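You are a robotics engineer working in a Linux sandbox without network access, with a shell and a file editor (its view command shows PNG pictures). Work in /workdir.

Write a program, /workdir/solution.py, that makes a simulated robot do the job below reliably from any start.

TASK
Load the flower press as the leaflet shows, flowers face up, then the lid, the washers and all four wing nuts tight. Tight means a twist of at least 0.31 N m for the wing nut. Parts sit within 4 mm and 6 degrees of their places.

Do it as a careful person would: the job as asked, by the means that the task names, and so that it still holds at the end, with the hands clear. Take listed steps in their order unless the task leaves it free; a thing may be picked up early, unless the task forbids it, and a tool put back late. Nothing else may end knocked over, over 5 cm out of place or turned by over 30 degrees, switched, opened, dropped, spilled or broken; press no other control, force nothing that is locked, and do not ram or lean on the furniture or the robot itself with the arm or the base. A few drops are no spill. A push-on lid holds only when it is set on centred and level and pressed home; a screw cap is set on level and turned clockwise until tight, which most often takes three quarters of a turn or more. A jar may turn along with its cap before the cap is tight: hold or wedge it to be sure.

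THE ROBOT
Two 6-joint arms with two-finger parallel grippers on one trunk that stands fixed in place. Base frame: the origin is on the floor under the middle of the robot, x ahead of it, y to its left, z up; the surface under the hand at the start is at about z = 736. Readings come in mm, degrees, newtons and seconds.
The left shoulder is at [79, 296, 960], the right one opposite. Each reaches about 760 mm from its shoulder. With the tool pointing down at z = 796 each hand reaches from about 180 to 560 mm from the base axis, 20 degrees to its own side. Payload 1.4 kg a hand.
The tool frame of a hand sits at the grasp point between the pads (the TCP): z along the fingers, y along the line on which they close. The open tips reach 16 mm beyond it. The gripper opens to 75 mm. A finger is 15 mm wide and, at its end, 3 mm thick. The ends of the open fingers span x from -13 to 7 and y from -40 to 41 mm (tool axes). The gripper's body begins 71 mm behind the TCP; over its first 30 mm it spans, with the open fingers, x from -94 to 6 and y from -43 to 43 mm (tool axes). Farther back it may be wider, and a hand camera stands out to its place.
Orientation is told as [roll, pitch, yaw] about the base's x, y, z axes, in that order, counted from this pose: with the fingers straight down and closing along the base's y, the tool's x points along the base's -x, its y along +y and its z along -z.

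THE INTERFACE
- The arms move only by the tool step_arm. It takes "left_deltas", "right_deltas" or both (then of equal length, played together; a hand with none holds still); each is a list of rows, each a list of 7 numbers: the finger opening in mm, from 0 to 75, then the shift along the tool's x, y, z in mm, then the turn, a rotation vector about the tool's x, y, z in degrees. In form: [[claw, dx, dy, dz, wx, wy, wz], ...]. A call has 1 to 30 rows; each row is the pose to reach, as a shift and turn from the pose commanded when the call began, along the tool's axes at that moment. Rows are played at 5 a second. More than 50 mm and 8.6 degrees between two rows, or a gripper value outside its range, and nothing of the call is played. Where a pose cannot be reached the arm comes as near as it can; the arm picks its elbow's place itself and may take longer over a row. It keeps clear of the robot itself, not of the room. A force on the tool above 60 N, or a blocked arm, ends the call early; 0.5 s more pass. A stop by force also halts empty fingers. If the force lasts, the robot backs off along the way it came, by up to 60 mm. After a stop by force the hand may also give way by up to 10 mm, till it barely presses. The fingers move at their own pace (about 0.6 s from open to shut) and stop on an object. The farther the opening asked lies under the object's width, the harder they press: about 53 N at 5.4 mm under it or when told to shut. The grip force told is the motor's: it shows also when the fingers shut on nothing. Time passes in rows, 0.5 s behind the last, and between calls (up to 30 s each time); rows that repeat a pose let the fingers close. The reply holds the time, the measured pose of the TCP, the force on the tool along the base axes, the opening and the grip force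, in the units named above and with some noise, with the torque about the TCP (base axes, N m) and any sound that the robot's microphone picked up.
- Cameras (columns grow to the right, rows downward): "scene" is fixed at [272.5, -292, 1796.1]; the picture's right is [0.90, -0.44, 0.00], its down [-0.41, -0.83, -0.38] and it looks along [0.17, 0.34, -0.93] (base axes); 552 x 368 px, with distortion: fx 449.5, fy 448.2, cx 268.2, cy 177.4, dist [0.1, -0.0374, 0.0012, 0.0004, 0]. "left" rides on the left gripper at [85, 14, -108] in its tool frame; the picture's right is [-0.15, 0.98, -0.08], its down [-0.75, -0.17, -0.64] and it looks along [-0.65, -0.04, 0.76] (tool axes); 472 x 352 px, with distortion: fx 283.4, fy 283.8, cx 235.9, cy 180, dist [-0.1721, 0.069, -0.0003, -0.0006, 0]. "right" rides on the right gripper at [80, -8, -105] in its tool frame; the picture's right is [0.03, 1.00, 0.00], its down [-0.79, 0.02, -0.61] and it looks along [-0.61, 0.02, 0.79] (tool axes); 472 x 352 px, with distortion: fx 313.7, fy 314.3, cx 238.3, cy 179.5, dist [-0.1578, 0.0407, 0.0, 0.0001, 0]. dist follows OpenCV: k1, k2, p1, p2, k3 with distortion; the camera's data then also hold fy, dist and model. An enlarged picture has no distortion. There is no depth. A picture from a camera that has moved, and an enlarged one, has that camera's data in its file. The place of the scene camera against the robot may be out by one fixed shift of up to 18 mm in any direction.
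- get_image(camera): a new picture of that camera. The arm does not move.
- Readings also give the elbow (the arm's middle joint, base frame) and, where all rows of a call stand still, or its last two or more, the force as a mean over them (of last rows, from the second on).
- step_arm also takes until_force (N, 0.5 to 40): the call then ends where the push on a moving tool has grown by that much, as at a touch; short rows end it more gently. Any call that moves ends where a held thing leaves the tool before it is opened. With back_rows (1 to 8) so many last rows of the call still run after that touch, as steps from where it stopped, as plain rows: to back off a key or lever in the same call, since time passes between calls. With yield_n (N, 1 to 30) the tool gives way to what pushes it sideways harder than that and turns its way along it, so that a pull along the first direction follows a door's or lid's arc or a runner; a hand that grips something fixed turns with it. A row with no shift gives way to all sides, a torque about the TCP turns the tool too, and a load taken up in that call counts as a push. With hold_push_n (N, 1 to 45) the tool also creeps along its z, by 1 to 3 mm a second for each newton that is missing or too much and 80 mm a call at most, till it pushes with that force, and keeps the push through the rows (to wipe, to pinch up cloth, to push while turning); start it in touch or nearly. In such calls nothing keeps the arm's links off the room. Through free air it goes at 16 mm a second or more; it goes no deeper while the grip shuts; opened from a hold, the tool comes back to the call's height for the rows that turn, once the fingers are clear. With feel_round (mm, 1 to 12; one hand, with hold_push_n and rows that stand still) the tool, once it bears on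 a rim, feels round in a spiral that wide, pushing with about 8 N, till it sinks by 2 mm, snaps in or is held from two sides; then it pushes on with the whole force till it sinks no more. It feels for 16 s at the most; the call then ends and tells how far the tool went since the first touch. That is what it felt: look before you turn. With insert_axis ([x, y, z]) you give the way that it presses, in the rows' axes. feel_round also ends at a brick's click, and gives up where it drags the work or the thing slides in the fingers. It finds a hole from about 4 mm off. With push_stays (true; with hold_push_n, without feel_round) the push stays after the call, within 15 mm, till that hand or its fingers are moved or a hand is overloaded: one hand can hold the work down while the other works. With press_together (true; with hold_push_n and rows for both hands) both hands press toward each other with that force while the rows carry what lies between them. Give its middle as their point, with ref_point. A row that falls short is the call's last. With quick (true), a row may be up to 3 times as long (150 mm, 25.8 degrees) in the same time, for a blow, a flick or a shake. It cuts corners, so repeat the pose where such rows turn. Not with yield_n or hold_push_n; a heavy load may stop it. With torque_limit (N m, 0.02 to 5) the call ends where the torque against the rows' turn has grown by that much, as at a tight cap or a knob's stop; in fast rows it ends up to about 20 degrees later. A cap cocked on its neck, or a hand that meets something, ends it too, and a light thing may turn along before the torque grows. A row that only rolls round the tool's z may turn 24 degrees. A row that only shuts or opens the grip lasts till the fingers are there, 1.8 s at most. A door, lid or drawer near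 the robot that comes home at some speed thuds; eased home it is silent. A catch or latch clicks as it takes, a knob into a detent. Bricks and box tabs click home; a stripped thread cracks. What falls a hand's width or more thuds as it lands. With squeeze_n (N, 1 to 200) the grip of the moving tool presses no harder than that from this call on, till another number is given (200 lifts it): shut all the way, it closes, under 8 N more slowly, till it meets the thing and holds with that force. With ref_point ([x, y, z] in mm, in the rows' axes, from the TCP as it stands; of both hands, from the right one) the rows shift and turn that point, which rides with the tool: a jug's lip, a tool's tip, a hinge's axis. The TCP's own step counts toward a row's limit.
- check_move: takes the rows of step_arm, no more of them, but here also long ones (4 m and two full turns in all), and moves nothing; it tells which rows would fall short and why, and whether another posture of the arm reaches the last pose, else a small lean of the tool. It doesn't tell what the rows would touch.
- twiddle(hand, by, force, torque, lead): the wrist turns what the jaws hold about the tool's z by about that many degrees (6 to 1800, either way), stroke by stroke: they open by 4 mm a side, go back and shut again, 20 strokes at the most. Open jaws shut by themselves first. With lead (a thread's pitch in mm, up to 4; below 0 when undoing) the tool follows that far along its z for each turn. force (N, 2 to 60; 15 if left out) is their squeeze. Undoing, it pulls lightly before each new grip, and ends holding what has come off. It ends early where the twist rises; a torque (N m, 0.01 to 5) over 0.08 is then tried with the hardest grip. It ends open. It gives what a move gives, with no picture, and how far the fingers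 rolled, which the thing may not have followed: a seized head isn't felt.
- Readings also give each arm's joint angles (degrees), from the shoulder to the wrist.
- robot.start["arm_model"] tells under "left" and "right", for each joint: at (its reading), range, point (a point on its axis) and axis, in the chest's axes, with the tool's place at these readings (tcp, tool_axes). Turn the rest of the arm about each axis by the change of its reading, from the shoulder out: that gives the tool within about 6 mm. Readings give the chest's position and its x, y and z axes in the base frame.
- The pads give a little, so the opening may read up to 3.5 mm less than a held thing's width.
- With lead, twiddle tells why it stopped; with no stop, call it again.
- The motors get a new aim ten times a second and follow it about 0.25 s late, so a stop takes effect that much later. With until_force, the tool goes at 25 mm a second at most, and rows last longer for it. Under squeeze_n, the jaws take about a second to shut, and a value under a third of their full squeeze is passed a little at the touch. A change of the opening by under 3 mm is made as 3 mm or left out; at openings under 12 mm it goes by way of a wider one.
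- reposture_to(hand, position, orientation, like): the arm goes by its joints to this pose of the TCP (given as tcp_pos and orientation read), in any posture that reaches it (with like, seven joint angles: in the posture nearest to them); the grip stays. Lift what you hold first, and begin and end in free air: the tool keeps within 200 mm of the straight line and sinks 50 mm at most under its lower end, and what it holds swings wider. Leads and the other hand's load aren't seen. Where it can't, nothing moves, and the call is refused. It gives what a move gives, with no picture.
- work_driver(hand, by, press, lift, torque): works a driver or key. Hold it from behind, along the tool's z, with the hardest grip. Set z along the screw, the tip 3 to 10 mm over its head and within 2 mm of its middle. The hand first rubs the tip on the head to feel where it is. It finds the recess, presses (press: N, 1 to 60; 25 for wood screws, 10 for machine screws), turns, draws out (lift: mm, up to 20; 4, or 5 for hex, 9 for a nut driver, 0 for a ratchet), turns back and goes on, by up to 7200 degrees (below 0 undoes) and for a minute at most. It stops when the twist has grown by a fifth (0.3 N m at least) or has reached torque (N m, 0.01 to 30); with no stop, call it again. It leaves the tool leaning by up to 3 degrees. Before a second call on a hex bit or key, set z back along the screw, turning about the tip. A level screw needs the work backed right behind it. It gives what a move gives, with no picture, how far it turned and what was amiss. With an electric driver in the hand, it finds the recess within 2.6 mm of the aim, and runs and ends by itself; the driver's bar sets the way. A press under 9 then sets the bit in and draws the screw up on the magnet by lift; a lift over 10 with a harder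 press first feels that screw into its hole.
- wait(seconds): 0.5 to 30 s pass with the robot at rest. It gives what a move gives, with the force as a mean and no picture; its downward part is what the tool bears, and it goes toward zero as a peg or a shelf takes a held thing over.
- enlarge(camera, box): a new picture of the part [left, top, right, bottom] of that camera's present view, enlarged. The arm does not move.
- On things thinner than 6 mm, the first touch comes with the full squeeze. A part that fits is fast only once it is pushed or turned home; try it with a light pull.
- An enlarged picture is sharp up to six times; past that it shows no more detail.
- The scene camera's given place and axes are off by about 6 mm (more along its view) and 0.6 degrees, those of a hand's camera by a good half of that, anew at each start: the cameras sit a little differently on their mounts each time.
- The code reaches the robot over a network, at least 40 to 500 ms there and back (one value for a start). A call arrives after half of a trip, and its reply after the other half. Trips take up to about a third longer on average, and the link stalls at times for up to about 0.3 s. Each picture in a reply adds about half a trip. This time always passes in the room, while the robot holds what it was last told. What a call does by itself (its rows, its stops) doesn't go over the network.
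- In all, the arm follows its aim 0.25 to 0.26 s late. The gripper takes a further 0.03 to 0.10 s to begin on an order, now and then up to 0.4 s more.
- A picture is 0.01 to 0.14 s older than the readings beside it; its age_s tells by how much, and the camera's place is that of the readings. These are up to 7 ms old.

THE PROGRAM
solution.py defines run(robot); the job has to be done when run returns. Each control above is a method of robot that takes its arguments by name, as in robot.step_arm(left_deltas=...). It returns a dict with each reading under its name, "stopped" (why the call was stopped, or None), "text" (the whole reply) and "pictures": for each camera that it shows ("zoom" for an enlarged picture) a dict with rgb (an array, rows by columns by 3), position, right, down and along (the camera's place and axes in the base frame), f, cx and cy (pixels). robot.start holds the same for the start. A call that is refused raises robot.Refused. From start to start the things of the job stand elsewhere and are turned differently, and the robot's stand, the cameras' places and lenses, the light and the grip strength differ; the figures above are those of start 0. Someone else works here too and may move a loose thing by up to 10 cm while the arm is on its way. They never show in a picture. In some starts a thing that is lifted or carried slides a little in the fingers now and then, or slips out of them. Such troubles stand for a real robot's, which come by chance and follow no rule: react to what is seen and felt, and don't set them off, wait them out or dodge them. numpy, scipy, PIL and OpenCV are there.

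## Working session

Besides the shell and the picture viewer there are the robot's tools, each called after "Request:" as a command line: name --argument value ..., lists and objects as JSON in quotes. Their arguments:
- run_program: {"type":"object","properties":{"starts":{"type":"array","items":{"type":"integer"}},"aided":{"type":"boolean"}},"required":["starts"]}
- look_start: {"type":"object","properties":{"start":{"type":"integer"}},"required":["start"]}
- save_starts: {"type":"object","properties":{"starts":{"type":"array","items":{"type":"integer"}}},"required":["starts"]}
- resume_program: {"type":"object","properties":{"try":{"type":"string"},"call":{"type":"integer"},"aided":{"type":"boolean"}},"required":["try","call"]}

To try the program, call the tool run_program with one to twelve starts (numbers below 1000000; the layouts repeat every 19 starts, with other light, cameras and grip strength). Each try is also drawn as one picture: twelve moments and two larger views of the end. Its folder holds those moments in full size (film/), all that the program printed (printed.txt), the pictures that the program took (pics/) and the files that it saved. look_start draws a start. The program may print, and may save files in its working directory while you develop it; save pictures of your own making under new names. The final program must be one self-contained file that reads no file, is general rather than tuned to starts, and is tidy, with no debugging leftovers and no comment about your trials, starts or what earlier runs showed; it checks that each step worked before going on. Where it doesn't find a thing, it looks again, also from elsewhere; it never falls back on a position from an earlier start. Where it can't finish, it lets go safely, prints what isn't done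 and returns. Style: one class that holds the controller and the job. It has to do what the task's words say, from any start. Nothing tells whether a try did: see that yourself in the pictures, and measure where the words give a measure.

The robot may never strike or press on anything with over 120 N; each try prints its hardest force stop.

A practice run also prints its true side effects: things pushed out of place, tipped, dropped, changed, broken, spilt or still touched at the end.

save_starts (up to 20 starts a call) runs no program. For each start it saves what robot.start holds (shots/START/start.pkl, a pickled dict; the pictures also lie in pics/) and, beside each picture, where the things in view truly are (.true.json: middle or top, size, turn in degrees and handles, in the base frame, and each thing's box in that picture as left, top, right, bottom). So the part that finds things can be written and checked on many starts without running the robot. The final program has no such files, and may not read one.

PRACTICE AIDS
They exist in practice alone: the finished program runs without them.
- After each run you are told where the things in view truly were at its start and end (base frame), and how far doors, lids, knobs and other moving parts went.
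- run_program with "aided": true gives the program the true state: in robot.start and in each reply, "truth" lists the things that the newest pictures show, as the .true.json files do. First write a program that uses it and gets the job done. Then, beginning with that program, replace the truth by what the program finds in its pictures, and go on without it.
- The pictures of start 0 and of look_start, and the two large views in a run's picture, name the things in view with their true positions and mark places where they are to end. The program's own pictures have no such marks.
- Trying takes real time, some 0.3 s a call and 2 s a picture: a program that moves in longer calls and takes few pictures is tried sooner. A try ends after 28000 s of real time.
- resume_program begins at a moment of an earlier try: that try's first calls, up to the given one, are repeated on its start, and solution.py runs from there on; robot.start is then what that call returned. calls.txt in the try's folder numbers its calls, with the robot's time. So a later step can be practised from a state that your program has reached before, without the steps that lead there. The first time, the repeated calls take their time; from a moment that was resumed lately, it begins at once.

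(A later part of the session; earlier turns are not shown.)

```bash
cd /workdir && cat src/30_camera.py src/35_shapes.py src/50_fit.py
```

```text
    # ------------------------------------------------------------------ pictures

    @staticmethod
    def camera_pose(picture):
        axes = np.array([picture["right"], picture["down"], picture["along"]]).T
        return pose(rot(rotvec(axes)), picture["position"])

    def look(self, arm=None, points=None):
        """An undistorted picture from a hand or the scene camera, enlarged to frame the points."""
        name = arm.name if arm else "scene"
        lens = self.lenses[name]
        tool = self.hand(arm) if arm else None
        frame = tool @ arm.mount if arm else self.scene_pose
        size = np.array(lens["rgb"].shape[1::-1])
        low, high = np.zeros(2), size
        if points is not None:
            seen = apply(inverse(frame), points)
            flat = np.clip(seen[:, :2] / np.maximum(seen[:, 2:], 10), -1.1, 1.1)
            square = (flat ** 2).sum(1, keepdims=True)
            pixels = flat * (1 + lens["dist"][0] * square + lens["dist"][1] * square ** 2) * lens["f"]
            pixels = np.clip(pixels + [lens["cx"], lens["cy"]], 0, size)
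            span = size * np.clip((np.ptp(pixels, axis=0) / size).max(), 1 / 6, 1)
            low = np.clip((pixels.min(0) + pixels.max(0) - span) / 2, 0, size - span)
            high = low + span
        box = [int(round(edge)) for edge in (*low, *high)]
        picture = self.call("enlarge", camera=name, box=box)["pictures"]["zoom"]
        return Record(rgb=np.asarray(picture["rgb"]), f=picture["f"], frame=frame, tool=tool, name=name,
                      centre=np.array([picture["cx"], picture["cy"]]),
                      angles=self.link_angles(arm) if arm else None, opening=self.opening(arm) if arm else None)

    @staticmethod
    def around(place, radius):
        """Points that span a ball."""
        return np.asarray(place, float) + radius * np.vstack([np.eye(3), -np.eye(3)])

    @staticmethod
    def project(view, points):
        seen = (np.asarray(points, float) - view.frame[:3, 3]) @ view.frame[:3, :3]
        return seen[..., :2] / np.maximum(seen[..., 2:], 1.0) * view.f + view.centre

    @staticmethod
    def rays(view, pixels):
        flat = (np.asarray(pixels, float) - view.centre) / view.f
        return flat @ view.frame[:3, :2].T + view.frame[:3, 2]

    def lift(self, view, pixels, height):
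        """The points at a height that these pixels show."""
        rays = self.rays(view, pixels)
        return view.frame[:3, 3] + rays * (height - view.frame[2, 3]) / rays[..., 2:]

    @staticmethod
    def rectify(view, plane, shape, pitch, image=None):
        """The picture as it lies on a plane: rows along the plane's x, columns along its y."""
        seen = inverse(view.frame) @ plane
        lens = np.array([[view.f, 0, view.centre[0]], [0, view.f, view.centre[1]], [0, 0, 1]])
        warp = lens @ np.c_[seen[:3, 1] * pitch, seen[:3, 0] * pitch, seen[:3, 3]]
        flat = cv2.warpPerspective(view.rgb if image is None else image, warp, tuple(shape[::-1]),
                                   flags=cv2.INTER_LINEAR | cv2.WARP_INVERSE_MAP)
        rows, columns = np.ogrid[:shape[0], :shape[1]]
        flat[warp[2, 0] * columns + warp[2, 1] * rows + warp[2, 2] <= 0] = 0
        return flat

    def tone(self, view):
        """Redness and blueness against the bare table, and the logarithm of the brightness."""
        if not hasattr(view, "tone"):
            red, green, blue = np.log(view.rgb.astype(np.float32) + 10).transpose(2, 0, 1)
            view.tone = np.dstack([red - green, blue - green, (red + green + blue) / 3])
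        return view.tone - self.table_tone.get(view.name, 0)

    def peer(self, arm, place, distance, yaw=None, slant=0):
        """Puts a hand's camera so far from a place, as steeply above it as the arm allows."""
        spot = apply(arm.mount, distance * unit(np.array([0, -0.25, 1])))
        hinge = unit(np.cross(place - arm.shoulder, UP))
        choices = []
        for tilt, turn in product(range(slant, 75, 6), range(-180, 180, 15)):
            tool = pose(rot(hinge * tilt), place) @ self.aimed([0, 0, 0], turn, -24, point=spot)
            q, room = self.solve(arm, tool)
            points = apply(tool, self.hand_points(75))
            if room > 4 and points[:, 2].min() > self.table + 100 and np.abs(points[:, 1]).max() < 600:
                wrong_way = 0 if yaw is None else abs(wrap(turn - yaw, 180))
                choices.append((tilt + wrong_way + 0.04 * np.abs(q - arm.q).sum() - 0.3 * min(room, 20), tool))
        return bool(choices) and self.travel(arm, min(choices, key=lambda choice: choice[0])[1], claw=75)
    # ------------------------------------------------------------------ shapes

    # The kit at a scale of one; each origin is in the middle of the underside.
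    STUDS = np.array([[1, 1], [-1, -1], [1, -1], [-1, 1]]) * [52.1, 29.05]
    BOARD, CARD, LID, WASHER, STUD_TOP, DOWEL_TOP = 19.25, 4.0, 8.75, 3.0, 74.0, 46.2
    THREAD = [(3, 50.5), (3, 72.3), (2, STUD_TOP)]
    WING = [(5.5, 2), (12, 4), (16, 10), (15.6, 17), (10.5, 18), (5.5, 8.3)]
    NUT_RESTS = [(0, 0), (96, 0), (96, -20), (96, 20), (118, 0)]
    TRAY_FLOOR, TRAY_TOP, WASHER_RAIL = 3.5, 13.5, -11.0

    def make_thing(self, kind, frame, face=None):
        if kind == "base":
            parts = [solid([(0, 0, 0), *block(159.1, 95.4, 2, self.BOARD).points]),
                     block(159.1, 95.4, self.BOARD, self.BOARD + 0.02)]
            parts += [post(x, y, *profile) for x, y in self.STUDS
                      for profile in ([(2.66, self.BOARD), (2.66, 50.5)], self.THREAD)]
            parts += [post(x, 0, (3.75, self.BOARD), (3.75, 45.2), (3, self.DOWEL_TOP)) for x in (-65.3, 65.3)]
        elif kind == "stud":
            parts = [post(0, 0, *self.THREAD), post(0, 0, (2, self.STUD_TOP), (2, self.STUD_TOP + 0.02))]
        elif kind == "card":
            parts = [block(120, 50, 0, self.CARD), block(120, 50, self.CARD, self.CARD + 0.02)]
        elif kind == "lid":
            parts = [block(160, 96, 0, self.LID), block(160, 96, self.LID, self.LID + 0.02),
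                     post(0, 0, (11, self.LID), (11, 26.5)), post(0, 0, (11, 26.5), (12.9, 28.5), (12.9, 32.6), (12.4, 33.4))]
            parts += [post(x, y, (3.55, self.LID + 0.02), (3.55, self.LID + 0.04)) for x, y in self.STUDS]
        elif kind == "washer":
            parts = [post(0, 0, (8.5, 0), (9.1, 0.5), (9.1, 2.2), (8.5, self.WASHER))]
            parts += [post(0, 0, (r, self.WASHER), (r, self.WASHER + 0.02)) for r in (4, 8.5)]
        else:
            parts = [post(0, 0, (7.4, 0), (6.1, 9)), post(0, 0, (3.85, 9), (3.85, 9.02))]
            parts += [solid((side * r, y, z) for r, z in self.WING for y in (-1.5, 1.5)) for side in (-1, 1)]
        return Record(kind=kind, face=face, parts=parts, frame=frame, scale=self.scale, rests=[(0, 0)], tried=[],
                      tight=False)

    def make_tray(self, frame, length, width):
        parts = [block(length, width, 0, self.TRAY_FLOOR)]
        for side in (-1, 1):
            parts.append(block(5, width, 0, self.TRAY_TOP, x=side * (length / 2 - 2.5)))
            parts.append(block(length, 5, 0, self.TRAY_TOP, y=side * (width / 2 - 2.5)))
        if frame[1, 3] < 50:
            parts += [block(0.38 * length, 8, 0, self.TRAY_TOP, x=0.3 * length, y=y) for y in (-29, 29)]
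            parts.append(block(8, 0.82 * width, 0, self.TRAY_TOP, x=self.WASHER_RAIL))
        return Record(kind="tray", face=None, parts=parts, frame=frame, scale=1.0, tried=[])

    def hand_at(self, tool, claw):
        return Record(parts=self.hand_parts(round(claw)), frame=tool, scale=1.0)

    @staticmethod
    @cache
    def hand_parts(claw):
        """The fingers and the gripper's body, in the tool's axes."""
        levels = [(13.8, -5, 3), (-10, -29, 5.5), (-66, -86, 27)]
        fingers = [solid((x, side * (claw / 2 + y), z) for z, back, thick in pair for x in (back, 7.3) for y in (0, thick))
                   for side in (-1, 1) for pair in zip(levels, levels[1:])]
        return fingers + [block(100, 100, -101, -64, x=-44)]

    @staticmethod
    @cache
    def hand_edges(claw):
        z = np.r_[16, 16, 16, 16, 16:-45:-3]
        back = np.r_[3, -1, -5, -9, np.interp(z[4:], [-45, -30, 16], [-70, -50, -12])]
        thick = np.interp(z, [-66, -10, 14], [27, 5.5, 3])
        side = [np.c_[x + 0 * z, claw / 2 + out * thick, z] for x in (7.3, back) for out in (0, 1)]
        body = [(x, y, z) for x, z in ((-100, -68), (6, -66), (72, -88), (105, -110)) for y in (0, 14, 28, 43)]
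        side = np.vstack(side + body + [(6, claw / 2 + 27, -66), (-86, claw / 2 + 27, -66)])
        return np.vstack([side, side * [1, -1, 1]])

    def hand_points(self, claw, held=None):
        """Points on the outside of the hand and of what it holds, in the tool's axes."""
        points = self.hand_edges(round(claw))
        return np.vstack([points, apply(held.grip, self.corners(held))]) if held else points

    @staticmethod
    def corners(thing):
        return np.vstack([part.points for part in thing.parts]) * thing.scale

    @staticmethod
    def hides(thing, eye, points, margin):
        """Which points the thing, grown by a margin, hides from the eye."""
        local = apply(inverse(thing.frame), np.vstack([eye, points])) / thing.scale
        hidden = np.zeros(len(points), bool)
        for part in thing.parts:
            outside = local @ part.planes[:, :3].T + part.planes[:, 3] - margin
            fall = outside[0] - outside[1:] + 1e-9
            enters = np.where(fall > 0, outside[0] / fall, 0).max(1)
            leaves = np.where(fall < 0, outside[0] / fall, 1).min(1)
            hidden |= np.maximum(enters, 0) < np.minimum(leaves, 1)
        return hidden

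    def in_sight(self, view, points):
        """Which points lie in the picture and clear of the hand."""
        pixels = self.project(view, points)
        seen = ((pixels > 3) & (pixels < np.array(view.rgb.shape[1::-1]) - 4)).all(1)
        if view.tool is not None:
            seen &= ~self.hides(self.hand_at(view.tool, view.opening), view.frame[:3, 3], points, 1.0)
        return seen

    @staticmethod
    def outside(thing, places):
        """How far places lie outside a thing's footprint; below zero within."""
        half = np.abs(np.vstack([part.points for part in thing.parts])[:, :2]).max(0) * thing.scale
        local = (np.asarray(places, float)[..., :2] - thing.frame[:2, 3]) @ spin(bearing(thing.frame[:, 0]))[:2, :2]
        beyond = np.abs(local) - half
        return norm(np.maximum(beyond, 0)) + np.minimum(beyond.max(-1), 0)

    def middle(self, thing):
        corners = self.corners(thing)
        return apply(thing.frame, (corners.min(0) + corners.max(0)) / 2)

    @staticmethod
    def distance(thing, points):
        """About how near the nearest of the points comes to a thing; below zero within."""
        local = apply(inverse(thing.frame), points) / thing.scale
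        return min((local @ part.planes[:, :3].T + part.planes[:, 3]).max(1).min() for part in thing.parts)

    def others(self, thing):
        """All known things but this one; what is fitted to the press goes where the press goes."""
        for part in self.fitted:
            if part is not thing:
                part.frame = self.press.frame @ part.seat
        fitted = [part for part in self.fitted if part.kind != "lid"]
        return [other for other in self.things + fitted if other is not thing]
    # ------------------------------------------------------------------ fitting shapes to pictures

    @staticmethod
    def sample(image, pixels):
        """The image's values at these pixels."""
        pixels = np.asarray(pixels, float)
        return np.stack([ndimage.map_coordinates(layer, [pixels[..., 1], pixels[..., 0]], order=1, mode="nearest")
                         for layer in np.atleast_3d(image).transpose(2, 0, 1)], -1)

    def outline(self, thing, view, alone=False):
        """Points on the visible outlines of a thing's parts, and their outward normals in the picture."""
        points, normals = [], []
        for part in thing.parts:
            corners = apply(thing.frame, part.points * thing.scale)
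            pixels = self.project(view, corners)
            ring = cv2.convexHull(pixels.astype(np.float32), returnPoints=False).ravel()
            ring = np.r_[ring, ring[0]]
            sides = np.diff(pixels[ring], axis=0)
            along = np.r_[0, np.cumsum(norm(sides))]
            count = int(np.clip(along[-1] / 5, 14, 500))
            marks = (np.arange(count) + 0.5) * along[-1] / count
            points.append(np.stack([np.interp(marks, along, axis) for axis in corners[ring].T], 1))
            normals.append(unit(sides[np.searchsorted(along, marks) - 1]) @ [[0, -1], [1, 0]])
        points, normals = np.vstack(points), np.vstack(normals)
        seen = self.in_sight(view, points) & ~self.hides(thing, view.frame[:3, 3], points, -0.05)
        for other in [] if alone else self.others(thing):
            if other.kind != "tray" and norm((other.frame - thing.frame)[:3, 3]) < 220:
                seen &= ~self.hides(other, view.frame[:3, 3], points, -0.7)
        return points[seen], normals[seen]

    def edges_near(self, thing, view, reach):
        """For each outline point: how it moves with the thing, and the offsets and strengths of nearby edges."""
        points, normals = self.outline(thing, view)
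        pixels = self.project(view, points)
        zoom = view.f / ((points - view.frame[:3, 3]) @ view.frame[:3, 2])
        step = max(0.6, reach * np.median(zoom) / 16) if len(zoom) else 1.0
        steps = np.arange(-19, 20) * step
        image = blur(view.rgb.astype(np.float32) + 10, max(0.8, 0.7 * step))
        lines = pixels[:, None] + normals[:, None] * steps[:, None]
        sideways = normals[:, None, ::-1] * [1, -1]
        colours = sum(self.sample(image, lines + sideways * aside) for aside in (-2, 0, 2)) / 3
        rise = (colours[:, 4:] - colours[:, :-4]) / ndimage.maximum_filter1d(colours, 11, axis=1)[:, 2:-2]
        change = norm(rise @ [[1.2, 0, 0.13], [-1.2, -1.2, 0.13], [0, 1.2, 0.13]])
        before, here, after = change[:, :-2], change[:, 1:-1], change[:, 2:]
        rest = np.clip((after - before) / (2 * np.abs(2 * here - before - after) + 1e-9), -0.5, 0.5)
        strength = here * ((here > before) & (here >= after))
        flat = (pixels - view.centre) / view.f
        across = np.c_[normals, -(normals * flat).sum(1)] @ view.frame[:3, :3].T
        lever = points - thing.frame[:3, 3]
        slope = np.c_[across, np.radians(np.cross(lever, across)), (lever * across).sum(1), normals]
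        return slope, (steps[3:-3] + rest * step) / zoom[:, None], strength, 1 / zoom

    def fit(self, thing, views, spread, reach=5.0, axes=np.eye(3), slack=0.5):
        """Moves a thing until its outline lies on edges of the pictures; returns the share that does.

        The spread tells how far it may be off: shift and turn in the given axes and, if given, scale.
        The slack tells how far the pictures may disagree with each other.
        """
        spread = np.r_[spread, [0] * (7 - len(spread)), [slack * (len(views) > 1)] * 2 * len(views)] + 1e-5
        prior = np.diag(spread ** -2)
        prior[:6, :6] = np.kron(np.eye(2), axes[:3, :3]) @ prior[:6, :6] @ np.kron(np.eye(2), axes[:3, :3].T)
        frame, scale, change, support = thing.frame, thing.scale, np.zeros(len(spread)), 0.0
        for reach in (reach, reach / 2.5, min(reach / 5, 1.0)):
            slopes, offsets, strength, pixel = zip(*(self.edges_near(thing, view, reach) for view in views))
            own = sparse.block_diag([part[:, 7:] for part in slopes]).toarray()
            slope = np.c_[np.vstack(slopes)[:, :7], own]
            offsets, strength, pixel = np.vstack(offsets), np.vstack(strength), np.concatenate(pixel)[:, None]
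            if len(slope) < 12:
                return 0.0
            offsets = offsets + (slope[:, :7] @ change[:7])[:, None]
            clear = strength ** 2 / (strength ** 2 + 0.025 ** 2)
            merit = clear * (strength / (strength.max(1, keepdims=True) + 1e-9)) ** 0.7
            for width in reach * np.geomspace(0.5, 0.15, 10):
                width = np.maximum(width, np.maximum(0.8 * pixel, 0.2))
                miss = offsets - (slope @ change)[:, None]
                near = np.exp(-0.5 * (miss / width) ** 2)
                share = merit * near
                share /= share.sum(1, keepdims=True) + 0.15
                trust = min(1.0, 60 / len(slope)) / np.minimum(width[:, 0], 1.0) ** 2
                normal = slope.T * (share.sum(1) * trust) @ slope + prior
                change += np.linalg.solve(normal, slope.T @ ((share * miss).sum(1) * trust) - prior @ change)
            thing.frame, thing.scale = nudged(frame, change), scale * (1 + change[6])
            support = (clear * near ** 0.25).max(1).mean()
            self.last = (slope, miss, share, near, clear)  # DEV
        return support

    def best_fit(self, thing, starts, *how, enough=0.72):
        """Fits a thing from one pose after another until it fits well enough; the first is favoured."""
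        found = []
        for thing.frame in starts:
            support = self.fit(thing, *how)
            found.append((support - 0.05 * bool(found), support, thing.frame))
            if found[-1][0] > enough:
                break
        _, support, thing.frame = max(found, key=lambda entry: entry[0])
        self.tries = len(found)  # DEV
        return support

    def overhead(self, views, middle, half, pitch, screen=None):
        """One picture of the level plane through a place, from the views without the hand and a screening thing."""
        corner = np.asarray(middle, float) - np.r_[np.broadcast_to(half, 2), 0]
        shape = (2 * np.broadcast_to(half, 2) / pitch).astype(int)
        tone, weight = np.zeros((*shape, 3), np.float32), np.zeros(shape, np.float32)
        for view in views:
            free = np.ones(view.rgb.shape[:2], np.uint8)
            for thing in filter(None, (self.hand_at(view.tool, view.opening), screen)):
                for part in thing.parts:
                    pixels = self.project(view, apply(thing.frame, part.points * thing.scale))
                    cv2.fillConvexPoly(free, cv2.convexHull(pixels.astype(np.int32)), 0)
            free = cv2.erode(free, disc(view.f / 100), borderValue=1) * np.pad(free[1:-1, 1:-1], 1)
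            inside = np.minimum(cv2.distanceTransform(free, cv2.DIST_L2, 3), 60) / 60
            smooth = blur(self.tone(view), max(0.3, 0.4 * pitch * view.f / norm(view.frame[:3, 3] - middle)))
            share = self.rectify(view, pose(None, corner), shape, pitch, inside) ** 3
            tone += self.rectify(view, pose(None, corner), shape, pitch, smooth) * share[..., None]
            weight += share
        eye = views[0].frame[:3, 3] if len(views) == 1 else middle + 5000 * UP
        return Record(rgb=tone, tone=tone / (weight[..., None] + 1e-20), known=weight > 1e-5, name=None, tool=None,
                      frame=pose(np.array([[0, 1, 0], [1, 0, 0], [0, 0, -1]]), eye),
                      f=(eye[2] - corner[2]) / pitch, centre=(eye - corner)[1::-1] / pitch)

    def press_bulk(self):
        """The room that the press takes up, once it is known."""
        if not self.press:
            return None
        height = self.press.parts[1].points[:, 2].max()
        return Record(parts=[block(163, 99, 0, height)], frame=self.press.frame, scale=self.scale)

    def scan(self, thing, views, stances, half, count=4):
        """Likely poses of a thing within a distance of its last, best first.

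        Its outline is slid over the edges in the views, in each of the given poses.
        """
        extent = norm(self.corners(thing)).max()
        pitch = np.clip(max(extent / 40, np.max(half) / 500), 0.5, 2.0)
        level = apply(stances[0], thing.parts[1].points.mean(0))[2]
        low = thing is not self.press and max(frame[2, 3] for frame in stances) < self.table + 17
        top = self.overhead(views, np.r_[thing.frame[:2, 3], level], np.add(half, 1.5 * extent), pitch,
                            low and self.press_bulk())
        image = blur(top.tone * np.float32([1, 1, 0.3]), 0.8)
        rise = cv2.Sobel(image, cv2.CV_32F, 1, 0) + 1j * cv2.Sobel(image, cv2.CV_32F, 0, 1)
        power = (np.abs(rise) ** 2).sum(2)
        field = (rise ** 2).sum(2) / (cv2.dilate(power, disc(2)) + 0.1 ** 2)
        field *= ndimage.binary_erosion(top.known, iterations=3)
        size = int(1.5 * extent / pitch)
        last, found = thing.frame, []
        for thing.frame in stances:
            points, normals = self.outline(thing, top, alone=True)
            anchor = self.project(top, np.r_[thing.frame[:2, 3], level])
            cells = np.clip((self.project(top, points) - anchor).round().astype(int) + size, 0, 2 * size)
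            kernel = np.zeros((2 * size + 1,) * 2, np.complex64)
            np.add.at(kernel, tuple(cells.T[::-1]), (normals @ [1, 1j]) ** 2 / len(points))
            score = cv2.filter2D(field.real, -1, kernel.real) + cv2.filter2D(field.imag, -1, kernel.imag)
            for row, column in np.argwhere((score == cv2.dilate(score, np.ones((9, 9)))) & (score > 0.12)):
                place = self.lift(top, [column, row], level)
                if (np.abs(place[:2] - last[:2, 3]) < half).all():
                    found.append((score[row, column], pose(thing.frame, np.r_[place[:2], thing.frame[2, 3]])))
        best = []
        for score, thing.frame in sorted(found, key=lambda pair: -pair[0]):
            if len(best) < count and not self.clashes(thing):
                if all(self.apart(thing, thing.frame, other) > 0.2 * extent for _, other in best):
                    best.append((score, thing.frame))
        thing.frame = last
        return best

    def apart(self, thing, first, second):
        """How far a thing's ends are from each other in two poses, a half turn not counted."""
        reach = np.abs(self.corners(thing)).max(0) * [thing.kind != "washer", 0, 1]
        ends = np.array([reach, [0, 0, 0], reach * [-1, 1, 1]])
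        return min(norm(apply(first, ends) - apply(second, order)).max() for order in (ends, ends[::-1]))
```

```bash
cd /workdir && cat src/55_find.py
```

```text
    # ------------------------------------------------------------------ finding things

    KIT = {"lid": 1, "base": 1, "card": 7, "nut": 4, "washer": 4}
    WORKPLACE = np.array([460.0, 60.0]), np.array([320.0, 540.0])

    def survey(self, rows, arms):
        """Pictures of the table from above, in rows at these distances from the robot."""
        views = []
        for arm in arms:
            columns = range(530, 50, -90) if arm is self.left else range(0, -400, -95)
            for number, x in enumerate(rows):
                for y in columns[::(-1) ** number]:
                    self.peer(arm, np.array([x, y, self.table]), 340, 90)
                    views.append(self.look(arm))
        return views

    def loose(self, kind):
        return [thing for thing in self.things if thing.kind == kind]

    def find_trays(self, views):
        """The two blue trays, the left one first."""
        top = self.overhead(views, np.array([480, 60, self.table + self.TRAY_TOP]), (320, 580), 2.0)
        blue = blur(top.tone[..., 1] - top.tone[..., 0], 0.7)
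        level = 0.6 * np.percentile(blue[top.known], 93)
        found = []
        for contour in cv2.findContours((blue > level).astype(np.uint8), cv2.RETR_EXTERNAL, cv2.CHAIN_APPROX_NONE)[0]:
            box = cv2.minAreaRect(contour)
            if 105 < min(box[1]) and max(box[1]) < 175:
                corners = self.lift(top, cv2.boxPoints(box), self.table + self.TRAY_TOP)
                frame = pose(spin(wrap(bearing(corners[1] - corners[0]), 90)), np.r_[corners.mean(0)[:2], self.table])
                found.append(self.make_tray(frame, *np.ptp(apply(inverse(frame), corners), axis=0)[:2]))
        return sorted(found, key=lambda tray: -tray.frame[1, 3])

    def guesses(self, kind, views):
        """Things of a kind that the pictures may show anywhere on the table, the likeliest first."""
        middle, half = self.WORKPLACE
        if kind == "nut":
            top = self.overhead(views, np.r_[middle, self.table + 8], half, 1.5, self.press_bulk())
            yellow = -blur(top.tone[..., 1], 1)
            yellow -= np.maximum(cv2.morphologyEx(yellow, cv2.MORPH_OPEN, disc(9)), -0.25)
            mass = blur(np.maximum(yellow - 0.08, 0) * (top.tone[..., 0] > -0.15), 5)
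            peaks = np.argwhere((mass == cv2.dilate(mass, disc(9))) & (mass > 0.015))
            places = self.lift(top, peaks[np.argsort(-mass[tuple(peaks.T)]), ::-1], self.table + 8)
            return [self.make_thing(kind, pose(None, place - 8 * UP)) for place in places if place[0] < 655][:16]
        thing = self.make_thing(kind, pose(None, np.r_[middle, self.table + self.TRAY_TOP * (kind != "base")]))
        stances = [pose(spin(yaw), thing.frame[:3, 3]) for yaw in range(0, 180, 180 if kind == "washer" else 4)]
        found, unsized = [], kind in ("lid", "card") and not self.press
        for score, frame in self.scan(thing, views, stances, half, 6 + 3 * self.KIT[kind]):
            thing = self.make_thing(kind, frame)
            corners = apply(frame, self.corners(thing))
            best = sorted(views, key=lambda view: norm(view.frame[:3, 3] - frame[:3, 3])
                          - 200 * self.in_sight(view, corners).mean())
            found.append((score + self.fit(thing, best[:2], [3, 3, 1, 0, 0, 3, 0.02 * unsized]), thing))
        self.dbg = found  # DEV
        return [thing for merit, thing in sorted(found, key=lambda pair: -pair[0]) if merit > 0.7]

    def clashes(self, thing):
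        """Whether a thing would be where another is known to be."""
        place = self.middle(thing)
        for other in self.things if thing is self.press else self.others(thing):
            if other is thing or (thing is self.press and other.frame[2, 3] > self.table + 17):
                continue
            if other.kind == "tray" and thing.kind != "base":
                continue
            if other.kind in ("nut", "washer"):
                if thing.kind in ("nut", "washer") and norm((self.middle(other) - place)[:2]) < 11:
                    return True
            elif self.outside(other, place) < {"nut": -3, "washer": -3, "card": 12}.get(thing.kind, 25):
                if place[2] < self.top_of(other) + 0.5 or thing.kind in ("base", "lid"):
                    return True
        return False

    def stances(self, thing, heights):
        """Poses in which a thing may rest at its place, on ground of these heights."""
        step = {"washer": 180, "nut": 12}.get(thing.kind, 4)
        turns = [spin(yaw) @ rot([tilt, 0, 0]) @ spin(roll)
                 for tilt, roll in thing.rests for yaw in range(0, 360 if tilt else 180, step)]
        return [self.resting(thing, turn, np.r_[self.middle(thing)[:2], height]) for height in heights for turn in turns]

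    def resting(self, thing, turn, place):
        """The pose in which a thing, turned so, has its middle above a place and its lowest point level with it."""
        corners = self.corners(thing) @ turn.T
        return pose(turn, place - np.r_[(corners.min(0) + corners.max(0))[:2] / 2, corners[:, 2].min()])

    def underside(self, thing):
        """The height of the ground on which a thing rests."""
        lowest = apply(thing.frame, self.corners(thing))[:, 2].min()
        return min(self.grounds(thing), key=lambda height: abs(height - lowest))

    def grounds(self, thing):
        """The heights at which a thing may have come to rest at its place."""
        heights, bare = [], True
        for other in self.others(thing) if thing.kind not in ("base", "tray") else []:
            beyond = self.outside(other, self.middle(thing))
            if other.kind == "tray" and beyond < 5:
                levels = {"nut": [self.TRAY_FLOOR], "washer": [self.TRAY_TOP, self.TRAY_FLOOR]}
                heights += [self.table + level for level in levels.get(thing.kind, [self.TRAY_TOP])]
                bare &= beyond > -5
            elif other.kind in ("base", "lid", "card") and beyond < 0:
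                heights.append(self.top_of(other))
        return heights + [self.table] * bool(bare)

    @staticmethod
    def top_of(thing):
        return apply(thing.frame, thing.parts[1].points * thing.scale)[:, 2].mean()

    def read_face(self, card, view):
        """What a card shows, or None; turns its +x toward the flower's head or the fern's tip."""
        def detail(image):
            fine, coarse = (blur(image * seen, sigma) / (blur(seen, sigma) + 1e-6) for sigma in (2.5, 5))
            return np.float32(np.tanh(8 * (fine - coarse)) * seen)

        top = self.overhead([view], self.middle(card), 70, 1.0)
        x, y = np.mgrid[-56:57, -22:23]
        pixels = self.project(top, apply(card.frame, np.dstack([x, y, 0 * x + self.CARD]) * card.scale))
        seen, tone = self.sample(1.0 * top.known, pixels)[..., 0].round(), self.sample(top.tone, pixels)
        if hasattr(view, 'dev'): seen, tone = view.dev  # DEV
        if seen.mean() < 0.6:
            return None
        leaves = 1.0 * (np.hypot((x + 11.5 + 8.5 * np.sign(y)) / 1.4, np.abs(y) - 8) < 5)
        petals = np.abs(np.hypot(x - 33, y) - 9.5) < 5.5
        drawings = {"daisy": leaves - petals / 2, "pansy": leaves + petals, "fern": (x > -37) & (9 * np.abs(y) < 52 - x)}
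        darkness = np.pad(detail(-tone[..., 2]), 6)
        likeness, face, way = max(
            (cv2.matchTemplate(darkness, detail(drawing[::way, ::way]), cv2.TM_CCORR_NORMED).max(), face, way)
            for face, drawing in drawings.items() for way in (1, -1))
        colours = tone[seen > 0][:, :2]
        paper = np.median(colours, axis=0)
        self.dbg = likeness, paper[0] - paper[1], np.percentile(norm(colours - paper), 92), np.linalg.norm(darkness), way  # DEV
        if likeness > 0.58:
            card.frame = card.frame @ pose(spin(90 - 90 * way))
            return face
        return "spacer" if paper[0] > paper[1] and np.percentile(norm(colours - paper), 92) < 0.2 else None

    def looks_right(self, thing, view):
        """Whether a thing has its own colour where it is taken to be."""
        if thing.kind == "card":
            face = self.read_face(thing, view)
            thing.face = thing.face or face
            return face is not None and face == thing.face
        if thing.kind not in ("nut", "washer"):
            return True
        pixels = self.project(view, apply(thing.frame, self.corners(thing)))
        blue = np.percentile(self.sample(self.tone(view), 0.8 * pixels[:, None] + 0.2 * pixels[::5])[..., 1], 15)
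        self.dbg = blue  # DEV
        return (blue < -0.2) == (thing.kind == "nut")

    def spot(self, thing, views, half=18, heights=None):
        """Finds a thing near its last place in close pictures; tells whether it is there."""
        last, found = thing.frame, []
        small = thing.kind in ("nut", "washer")
        tilt = {"lid": 1.5, "nut": 3.0}.get(thing.kind, 0.0)
        stances = self.stances(thing, heights or [self.underside(thing)])
        for score, frame in self.scan(thing, views[:1], stances, half, 6):
            reversed_ = frame[2, 2] > 0.5 and frame[:, 0] @ last[:, 0] < 0
            thing.frame = frame @ pose(spin(180 * reversed_))
            agreeing = views[:1] + [self.aligned(view, thing) for view in views[1:]]
            support = self.fit(thing, agreeing, [2, 2, 0.3, tilt, tilt, 4], 3 if small else 5, slack=1.0)
            print('   spot', thing.kind, '%.2f %.2f' % (score, support), self.middle(thing), '%.0f %.0f' % (bearing(thing.frame[:, 0]), lean(thing.frame))) if not found else 0  # DEV
            sure = support > max(0.58, small * (0.95 - score)) and (score > 0.3 or thing.kind != "washer")
            if sure and not self.clashes(thing) and any(self.looks_right(thing, view) for view in agreeing):
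                discord = norm((agreeing[-1].frame - views[-1].frame)[:3, 3])
                found.append((support + score - discord / 100 - 0.2 * self.unlikely(thing), thing.frame))
                if found[-1][0] >= max(f[0] for f in found): self.spotted = score, support  # DEV
        thing.frame = max(found, key=lambda pair: pair[0])[1] if found else last
        return bool(found)

    def aligned(self, view, thing):
        """A view with its camera shifted a little, so that it shows a thing where that is taken to be."""
        for _, frame in self.scan(thing, [view], [thing.frame], 8, 1):
            return Record(**{**vars(view), "frame": shifted(view.frame, (thing.frame - frame)[:3, 3])})
        return view

    def unlikely(self, thing):
        """Whether a washer would be level with its rail but beside it, or right at the rail but lower."""
        if thing.kind != "washer":
            return False
        x, y, z = apply(inverse(self.parts_tray.frame), thing.frame[:3, 3])
        return (abs(x - self.WASHER_RAIL) < 8 and abs(y) < 105) != (abs(z - self.TRAY_TOP) < 4)

    def close_up(self, arm, thing, margin=22):
        return self.look(arm, self.around(self.middle(thing), np.abs(self.corners(thing)[:, 0]).max() + margin))

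    def inspect(self, arm, thing, half=18):
        """Looks at a thing from above and from aside; tells whether it is within a distance of its place."""
        views = []
        for yaw, slant in ((90, 0), (0, 24)):
            self.peer(arm, self.middle(thing), 265 + half, yaw, slant)
            views.append(self.close_up(arm, thing, half + 6))
        if thing.kind == "nut":
            thing.rests = self.NUT_RESTS
        there = any(self.spot(thing, order, half, self.grounds(thing)) for order in (views, views[::-1]))
        tilt = min((tilt for tilt, _ in thing.rests), key=lambda tilt: abs(tilt - lean(thing.frame)))
        thing.rests = [rest for rest in thing.rests if rest[0] == tilt]
        return there

    def forget(self, thing):
        self.things = [other for other in self.things if other is not thing]

    def nearer_arm(self, place):
        return min(self.arms, key=lambda arm: norm(place[:2] - arm.shoulder[:2]))

    def take_stock(self, kinds, rows, arms=None):
        """Looks over the table for the trays and for the missing things of these kinds."""
        views = self.survey(rows, arms or self.arms)
        for tray in self.find_trays(views):
            known = [other for other in self.loose("tray") if self.outside(other, tray.frame[:3, 3]) < 50]
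            if known:
                self.relocate(known[0], tray.frame)
            else:
                self.things.append(tray)
        for kind in kinds:
            wanted = self.KIT[kind] - sum(thing.kind == kind for thing in self.fitted)
            on_lid = [self.make_thing(kind, self.press.frame @ pose(None, [x, y, 60]))
                      for x, y in product((-52, 0, 52), (-20, 20)) if self.on_press("lid")]
            for thing in self.guesses(kind, views) + on_lid if len(self.loose(kind)) < wanted else []:
                if len(self.loose(kind)) < wanted and not self.clashes(thing):
                    if self.inspect(self.nearer_arm(self.middle(thing)), thing, 25):
                        self.things.append(thing)
            if kind == "card" and self.loose(kind) and not self.press:
                self.rescale(np.median([card.scale for card in self.loose(kind)]) - 0.01)

    def rescale(self, scale):
        self.scale = scale
        for thing in self.things:
            if thing.kind != "tray":
                thing.scale = scale
```

```bash
cd /workdir && cat src/60_hands.py src/70_arrange.py
```

```text
    # ------------------------------------------------------------------ grasping

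    SQUEEZE = {"card": 7, "lid": 50, "washer": 20, "nut": 25, "base": 25, "tray": 50}
    BARRED = 200.0

    def clearance(self, tool, claw, held=None):
        """How much room the hand has beside it in a pose; its fingertips may just touch the ground."""
        hand = self.hand_at(shifted(tool, 3 * UP), claw)
        points = apply(hand.frame, self.hand_points(claw))
        room = points[:, 2].min() - self.table
        for other in self.others(held):
            near = points[self.outside(other, points) < 25]
            if len(near):
                room = min(room, self.distance(other, near), self.distance(hand, apply(other.frame, self.corners(other))))
        return room

    def strain(self, arm, tool, claw, held=None):
        """A cost for a pose that grows as reach and room get tight, and passes BARRED where they fail."""
        reach = min(self.solve(arm, shifted(tool, height * UP))[1] for height in (0, 45))
        if reach < 3:
            return 2 * self.BARRED - reach
        room = self.clearance(tool, claw, held)
        return 20 / min(reach, 25) + (10 / min(room, 5) if room > 2 else self.BARRED + 10 - 5 * room)

    def holds(self, thing):
        """Ways to take a thing: the spot under the fingertips, the hand's yaw against the thing's,
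        how far ahead of the spot the fingers are, their pitch, roll and opening, and a cost."""
        around = range(0, 360, 15)
        if thing.kind == "tray":
            rim = thing.parts[1].points[:, 0].mean()
            return [((rim, y, 5), yaw, 0, 0, 0, 26, 0) for y in (-70, 0, 70) for yaw in (-90, 90)]
        if thing.kind == "base" and any(part.kind == "lid" for part in self.fitted):
            return [((0, 0, 67), yaw, 0, pitch, 0, 45, pitch / 10) for yaw, pitch in product(around, (0, 20))]
        if thing.kind == "base":
            pairs = product((-52, 52), (0, 180), (0, 15, 30))
            return ([((x, 0, 54), yaw, 0, pitch, 0, 75, pitch / 20) for x, yaw, pitch in pairs]
                    + [((x, y, 58), yaw, 0, 35, 0, 26, 12) for x, y in self.STUDS for yaw in around[::2]])
        if thing.kind == "card":
            return [((0, 0, low), yaw, -13, 5, roll, 68, low + abs(roll))
                    for low, yaw, roll in product((-4.5, -2, -0.4), (0, 180), (0, -3, 3)) if low < -1 or not roll]
        if thing.kind == "lid":
            return [((0, 0, 17), yaw, 0, pitch, 0, 50, pitch / 10 + abs(wrap(yaw - 90, 180)) / 60)
                    for yaw, pitch in product(around, range(0, 45, 8))]
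        if thing.kind == "washer":
            return [((0, 0, low), yaw, 0, pitch, roll, 32, low + pitch / 5 + abs(roll) / 3)
                    for low, yaw, pitch, roll in product((-4.5, -0.4), around, range(0, 45, 8), (0, -7, 7))
                    if low < -1 or not roll]
        if lean(thing.frame) < 45:
            return [((0, 0, low), yaw, ahead, pitch, 0, 18, low / 3 + pitch / 5)
                    for (low, ahead), yaw, pitch in product(((6.5, 14), (9, 13), (11.5, 12)), (0, 180), (0, 15, 30))]
        to_stand_up = [(90, pitch, (45 - pitch) / 5) for pitch in (27, 36, 45) if lean(thing.frame) - pitch < 77]
        to_lay_better = [(yaw, pitch, 9 + pitch / 10) for yaw, pitch in product((-90, 90), (0, 20, 35))]
        by_wing_tips = [((0, 0, 13), yaw, 0, pitch, 0, claw, cost + (claw < 45))
                        for (yaw, pitch, cost), claw in product(to_stand_up + to_lay_better, (39, 45))]
        return by_wing_tips + [((0, 0, 9), yaw + half, 0, pitch, 0, 30 + abs(yaw) / 4, 18 + abs(yaw) / 5 + pitch / 10)
                               for yaw, half, pitch in product(range(-60, 61, 20), (0, 180), (0, 20, 35))]

    def grasp_pose(self, thing, spot, yaw, ahead, pitch, roll):
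        """The tool's pose for one of a thing's holds; beside a lying nut the fingertips touch the ground."""
        yaw += bearing(thing.frame[:, 0])
        place = apply(thing.frame, np.multiply(spot, thing.scale)) + spin(yaw)[:, 0] * ahead
        lowest = place[2] if lean(thing.frame) < 45 else apply(thing.frame, self.corners(thing))[:, 2].min() - 0.4
        tool = self.aimed(place, yaw, pitch, roll, point=(0.5 + pitch / 18, 0, 10))
        return shifted(tool, UP * (lowest - apply(tool, [(6.5, 0, 16), (-12, 0, 16)])[:, 2].min()))

    def choose_grasp(self, thing, errand):
        """The best hand and grasp for a thing, or None; errand gives the cost of what follows."""
        best, least = None, self.BARRED
        for *hold, claw, cost in sorted(self.holds(thing), key=lambda hold: hold[-1]):
            tool = self.grasp_pose(thing, *hold)
            cost += 3 * thing.tried.count(hold)
            for arm in self.arms if cost + 2.8 < least else ():
                total = cost + self.strain(arm, tool, claw)
                if total < least:
                    total += errand(arm, thing, inverse(tool) @ thing.frame)
                if total < least:
                    best, least = Record(arm=arm, hold=hold, claw=claw), total
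        print('grasp', thing.kind, self.middle(thing), best and (best.arm.name, best.hold, best.claw, '%.1f' % least))  # DEV
        return best

    def seize(self, thing, grasp):
        """Closes a hand on a thing, unless the thing is no longer where it was."""
        def goal(height=0):
            return shifted(self.grasp_pose(thing, *grasp.hold), height * UP)

        def seen(reach):
            view = self.close_up(arm, thing, 10)
            slant = norm(unit(self.middle(thing) - view.frame[:3, 3])[:2])
            return self.fit(thing, [view], [2, 2, 1.5 * slant ** 5, 0, 0, 3], reach) > 0.5

        arm, expected = grasp.arm, thing.frame
        self.travel(arm, goal(35), grasp.claw)
        there = seen(8) if thing.kind == "tray" else self.spot(thing, [self.close_up(arm, thing)])
        if not there or self.apart(thing, expected, thing.frame) > 12 or thing.frame[:, 0] @ expected[:, 0] < 0:
            return False
        self.move(arm, goal(22), goal(1), step=5)
        for attempt in range(4):
            if not seen(4):
                break
            self.settle(arm, goal(), within=0.7, angle=1.0, tries=4)
            print('   settled', gap(goal(), self.hand(arm)), arm.q)  # DEV
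            if attempt and norm(gap(goal(), self.hand(arm))[:3]) < attempt + 0.3:
                return self.close_on(arm, thing)
        self.move(arm, shifted(self.hand(arm), 35 * UP))
        return False

    def close_on(self, arm, thing):
        """Shuts a hand and notes how the thing has come to sit in it; tells whether it met the thing."""
        for rows in (4, 1, 1, 1):
            if self.opening(arm) - self.grip(arm, 0, rows, squeeze_n=self.SQUEEZE[thing.kind]) < 0.5:
                break
        view, before, found = self.close_up(arm, thing, 10), thing.frame, []
        tilt = 5 * (thing.kind == "nut")
        for yaw in (0, -15, 15, -30, 30) if thing.kind == "nut" else (0,):
            thing.frame = pose(spin(yaw), self.middle(thing)) @ shifted(before, -self.middle(thing))
            found.append((self.fit(thing, [view], [2, 2, 0.1 + tilt / 10, tilt, tilt, 3 + tilt], 4), thing.frame))
            thing.frame = before
        thing.frame = max(found, key=lambda pair: pair[0])[1]
        thing.taken_at, thing.width = self.hand(arm), self.opening(arm)
        thing.grip = inverse(thing.taken_at) @ thing.frame
        print('  seized', self.opening(arm), gap(self.hand(arm), self.grasp_pose(thing, *thing.tried[-1])))  # DEV
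        if thing.width < 1.2:
            self.let_go(arm)
        return thing.width >= 1.2

    def pick_up(self, thing, errand):
        """Lifts a thing; returns the arm that holds it, or None once the thing has been looked for anew."""
        grasp = self.choose_grasp(thing, errand)
        thing.tried.append(grasp and grasp.hold)
        if grasp and self.seize(thing, grasp):
            arm = grasp.arm
            arm.held, arm.load = thing, np.r_[UP * (thing.kind == "lid"), 0, 0, 0]
            if self.move(arm, shifted(self.hand(arm), 25 * UP), step=5) and self.see_held(arm):
                return arm
            if self.opening(arm) > 1.2:
                self.move(arm, shifted(thing.taken_at, 2 * UP), step=5)
            self.let_go(arm)
        elif thing.kind in ("nut", "washer") and thing.tried[-2:] == [None, None]:
            self.draw_clear(thing)
        if not self.inspect(self.nearer_arm(self.middle(thing)), thing, 30):
            self.forget(thing)
        return None

    def draw_clear(self, thing):
        """Draws a small thing that no grasp fits into the open, with the fingertips on top of it."""
        place, last, choices = self.middle(thing), thing.frame, [(self.BARRED, None, None, None)]
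        for way in (40 * spin(angle)[:, 0] for angle in range(0, 360, 20)):
            lane = place + 5 * UP * (thing.kind == "washer") + np.outer((0.3, 0.6, 1, 1.3), way)
            thing.frame = shifted(last, way)
            if min(self.distance(other, lane) for other in self.others(thing)) > 4:
                stuck = self.choose_grasp(thing, lambda *_: 0) is None
                for arm, yaw, pitch in product(self.arms, range(0, 360, 30), (0, 25, 50)):
                    tool = self.aimed(place + 3 * UP, yaw, pitch, point=(min(pitch, 6), 0, 16))
                    cost = sum(self.strain(arm, shifted(tool, shift), 6, thing) for shift in (0, way))
                    choices.append((cost + 40 * stuck + pitch / 5 + way[0] / 10, arm, shifted(tool, -7 * UP), way))
        _, arm, tool, way = min(choices, key=lambda choice: choice[0])
        thing.frame = last
        print('draw', '%.1f' % _, way, tool is not None and (bearing(-tool[:, 0]), lean(tool)))  # DEV
        if arm and self.travel(arm, shifted(tool, 30 * UP), 6):
            self.move(arm, tool, shifted(tool, way), shifted(tool, way + 30 * UP), step=4)
            thing.frame = shifted(last, 0.6 * way)

    def still_holds(self, arm):
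        """Whether the fingers are as far apart as when they closed on what they hold."""
        return abs(self.opening(arm) - arm.held.width) < 0.5 + 0.3 * min(arm.held.width, 10)

    def see_held(self, arm, views=None, spread=(2.5, 1, 2.5, 1.5, 3, 2)):
        """Measures how a thing sits in the fingers; tells whether it is still there."""
        thing, tool, found = arm.held, self.hand(arm), []
        thing.frame = tool @ thing.grip
        if not self.still_holds(arm):
            return False
        views = views or [self.close_up(arm, thing, 12)]
        for x, pitch in product((0, -5, 5), (0, -10, 10)):
            thing.frame = tool @ nudged(thing.grip, np.array([x, 0, 0, 0, pitch, 0]))
            found.append((self.fit(thing, views, spread, 4, tool), thing.frame))
            if found[0][0] > 0.72:
                break
        support, thing.frame = max(found, key=lambda pair: pair[0])
        print('   held %.2f %d' % (support, len(found)), gap(inverse(tool) @ thing.frame, thing.grip), self.opening(arm))  # DEV
        if support > 0.55:
            thing.grip = inverse(tool) @ thing.frame
        return support > 0.55

    def let_go(self, arm):
        """Opens a hand a little and draws it up."""
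        if arm.held:
            arm.held.frame = self.hand(arm) @ arm.held.grip
        self.grip(arm, min(75, max(self.opening(arm) + 12, 18)))
        arm.held, arm.load = None, np.zeros(6)
        self.move(arm, shifted(self.hand(arm), 35 * UP), step=8)

    def fetch(self, kind, face, errand):
        """Gets a loose thing of a kind into a hand, wherever it has got to; returns that arm."""
        searches = 0
        for _ in range(20):
            choice = [thing for thing in self.loose(kind) if thing.face == face]
            if not choice:
                searches += 1
                if searches > 3:
                    break
                self.take_stock([kind], [(500,), (250, 420, 590), (300, 470)][searches - 1])
                continue
            thing = min(choice, key=lambda thing: thing.frame[0, 3] + 3 * lean(thing.frame) + 150 * len(thing.tried))
            if lean(thing.frame) > 45:
                self.set_aside(thing)
                continue
            arm = self.pick_up(thing, errand)
            if arm:
                return arm
        raise RuntimeError(f"no {face or kind} could be {'picked up' if choice else 'found'}")

    def set_aside(self, nut, reserved=()):
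        """Puts a nut on a free spot near the robot, as nearly upright as the hand can turn it."""
        arm = self.pick_up(nut, lambda arm, *_: 5 * (arm is self.left))
        if arm:
            nut.tried = []
            self.put_down(arm, self.berth(arm, nut, reserved))

    def berth(self, arm, nut, reserved):
        """The tool's pose for setting a nut down; should it stay on its side, the next grasp can stand it up."""
        def placed(tilt, yaw=0, spot=np.zeros(3)):
            return self.resting(nut, spin(yaw) @ rot([tilt, 0, 0]), spot) @ inverse(nut.grip)

        def drop(tilt):
            return max(0.0, -apply(placed(tilt), self.hand_points(44))[:, 2].min())

        def awkward(tilt):
            pitch, roll = placed(tilt)[2, :2]
            return max(0, pitch - 0.56, -pitch - 0.72, abs(roll) - 0.2, drop(tilt) / 40 - 0.1)

        tilt = min((0, 10, 20, 28, 35, 41, 96, 118), key=awkward)
        spots = np.array(list(product(range(220, 420, 20), range(-380, 400, 20), [self.table + drop(tilt) + 0.5])))
        room = np.min([self.outside(other, spots) for other in (*self.others(nut), *reserved)], axis=0)
        stretch = np.abs(norm((spots - arm.shoulder)[:, :2]) - 290)
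        merit = np.minimum(room, 55) - (stretch / 35) ** 2 - 25 * (spots[:, 1] > -130)
        choices = []
        for rank, spot in enumerate(spots[np.argsort(-merit)[:40:2]]):
            for yaw in range(0, 360, 15):
                cost = rank / 5 + self.strain(arm, placed(tilt, yaw, spot), 44, nut)
                if tilt > 30 and cost < self.BARRED:
                    cost += min(self.strain(arm, self.aimed(spot + 15 * UP, yaw + 90, 45), 45, nut), 50)
                choices.append((cost, placed(tilt, yaw, spot)))
            if min(cost for cost, _ in choices) < rank + 8:
                break
        print('  berth', tilt, '%.1f' % drop(tilt), rank, *[(c, t[:3, 3], bearing(-t[:, 0])) for c, t in [min(choices, key=lambda pair: pair[0])]])  # DEV
        return min(choices, key=lambda pair: pair[0])[1]

    def put_down(self, arm, tool):
        """Lets go of the held thing with the hand in a pose, and looks where it has come to rest."""
        thing = arm.held
        if self.travel(arm, shifted(tool, 15 * UP)) and self.move(arm, tool, step=4):
            self.settle(arm, tool, within=(3, 3, 0.8), angle=2, tries=2)
        self.let_go(arm)
        if not self.inspect(arm, thing, 25):
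            self.forget(thing)
    # ------------------------------------------------------------------ bringing the work within reach

    # How far ahead the press stands, and how it is turned.
    FOR_LOADING, FOR_TURNING = (340, 55), (360, 110)

    def footprint(self, thing, frame):
        half = np.abs(self.corners(thing)).max(0)
        steps = np.linspace(-1, 1, 13)
        return apply(frame, np.array([*product(steps, (-1, 1), [0]), *product((-1, 1), steps, [0])]) * half)

    def route(self, thing, goal):
        """Poses by which a thing slides to a goal, as clear of the other large things as may be."""
        fixed = [other for other in self.others(thing) if other.kind in ("tray", "base", "lid", "card")
                 and self.outside(thing, self.middle(other)) > 0]
        whole, routes = gap(goal, thing.frame), []
        for share, aside, turn in product((0.3, 0.6, 0.9), range(-90, 91, 15), (0, 0.3, 0.7)):
            via = nudged(thing.frame, whole * np.repeat([share, turn], 3) + [0, aside, 0, 0, 0, 0])
            poses = [nudged(start, gap(end, start) * k / 8)
                     for start, end in ((thing.frame, via), (via, goal)) for k in range(1, 9)]
            prints = np.array([self.footprint(thing, frame) for frame in poses])
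            room = np.min([np.full(16, 25)] + [self.outside(other, prints).min(1) for other in fixed], axis=0)
            routes.append((np.exp(-room / 6).sum() + abs(aside) / 100, poses))
        return min(routes, key=lambda pair: pair[0])[1]

    def drag(self, thing, goal):
        """Clears the way, then slides a thing toward a goal for as far as one grasp allows."""
        def reached(arm, grip):
            return [*(self.solve(arm, frame @ inverse(grip))[1] > 3 for frame in route), False].index(False)

        def in_way(nut):
            room = [self.outside(ghost, self.middle(nut)) for ghost in (thing, *swept[1:])]
            cramped = room[-1] < 45 + lean(nut.frame) / 2 and None not in nut.tried
            return room[0] > 0 and (min(room[1:]) < 32 or cramped)

        route = self.route(thing, goal)
        swept = [Record(parts=thing.parts, scale=thing.scale, frame=frame) for frame in route]
        for _ in range(10):
            for nut in sorted(filter(in_way, self.loose("nut")), key=lambda nut: len(nut.tried))[:1]:
                self.set_aside(nut, swept)
        grasp = self.choose_grasp(thing, lambda arm, _, grip: len(route) - reached(arm, grip))
        thing.tried.append(grasp and grasp.hold)
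        if grasp and self.seize(thing, grasp):
            arm = grasp.arm
            steps = route[:max(1, reached(arm, thing.grip))]
            level = [shifted(frame, UP * (thing.frame - frame)[2, 3]) for frame in steps]
            self.move(arm, *(frame @ inverse(thing.grip) for frame in level), step=8)
            self.relocate(thing, self.hand(arm) @ thing.grip)
            self.let_go(arm)
            thing.tried = []

    def relocate(self, thing, frame):
        """Notes that a thing has slid to a new pose, with all that lies on it."""
        frame = pose(spin(bearing(frame[:, 0])), np.r_[frame[:2, 3], thing.frame[2, 3]])
        for other in self.others(thing):
            if other.kind not in ("tray", "base") and self.outside(thing, self.middle(other)) < 0:
                other.frame = frame @ inverse(thing.frame) @ other.frame
        thing.frame = frame

    def press_site(self, ahead, turn):
        """A pose of the press, about so far ahead and turned so, that both hands reach, clear of the nut tray."""
        fixed = [thing for thing in self.things if thing.kind in ("tray", "lid") and thing is not self.card_tray]
        choices = []
        for x, y, yaw in product(range(-30, 10, 5), range(-60, 130, 10), (-10, 0, 7)):
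            site = pose(spin(turn + yaw), [ahead + x, y, self.table])
            room = min(self.outside(thing, self.footprint(self.press, site)).min() for thing in fixed)
            choices.append((2 * abs(x) + abs(y + 10) + 2 * abs(yaw) + 8 * max(22 - room, 0), site))
        return min(choices, key=lambda pair: pair[0])[1]

    def tray_berth(self, tray, site):
        """The nearest pose of the card tray in which all cards are in reach and the press has room."""
        cards = np.array([card.frame[:3, 3] for card in self.loose("card") if self.outside(tray, card.frame[:3, 3]) < 0]
                         + [tray.frame[:3, 3]])
        choices = []
        for x, y in product(range(-260, 1, 10), range(-150, 200, 10)):
            frame = shifted(tray.frame, [x, y, 0])
            edge = self.footprint(tray, frame)
            faults = [norm((cards + [x, y, 0] - self.left.shoulder)[:, :2]).max() - 490,
                      125 - norm(edge - site[:3, 3]).min(), 190 - edge[:, 0].min(), frame[1, 3] - 410]
            choices.append((np.hypot(x, y) + 20 * np.maximum(faults, 0).sum(), frame))
        return min(choices, key=lambda pair: pair[0])[1]

    def shift_tray(self, tray, goal):
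        for _ in range(4):
            if norm(self.footprint(tray, goal) - self.footprint(tray, tray.frame)).max() < 25:
                return
            self.drag(tray, goal)
            self.take_stock([], [tray.frame[0, 3] - 30], [self.left])
        raise RuntimeError("the card tray could not be slid to its place")

    def shift_press(self, goal):
        for _ in range(6):
            if abs(wrap(bearing(goal[:, 0]) - bearing(self.press.frame[:, 0]))) > 90:
                goal = goal @ pose(spin(180))
            off = gap(goal, self.press.frame)
            if norm(off[:2]) < 25 and abs(off[5]) < 10:
                return
            self.drag(self.press, goal)
            self.find_press()
        raise RuntimeError("the press could not be slid within reach")

    def find_press(self):
        """Finds the press again, with a hand that is free."""
        arm = self.nearer_arm(self.press.frame[:3, 3])
        arm = self.other(arm) if arm.held else arm
        if not any(self.inspect(arm, self.press, half) for half in (40, 130, 200)):
            raise RuntimeError("the press is no longer to be found")

    def measure_press(self):
        """Gets the kit's size and the press's height from pictures all around."""
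        views = []
        for arm in self.arms:
            for yaw, slant in ((90, 0), (0, 30), (45, 42), (135, 18)):
                self.peer(arm, self.middle(self.press), 230, yaw, slant)
                views.append(self.close_up(arm, self.press))
        for reach in (5, 2):
            support = self.fit(self.press, views, [2, 2, 1.5, 0, 0, 2, 0.02], reach)
        print('measure', support, self.scale, self.press.scale, self.press.frame[:3, 3] - self.table * UP)  # DEV
        if support < 0.7:
            self.press.scale, self.press.frame[2, 3] = self.scale, self.table
            self.find_press()
        self.rescale(self.press.scale)
        return support >= 0.7
```

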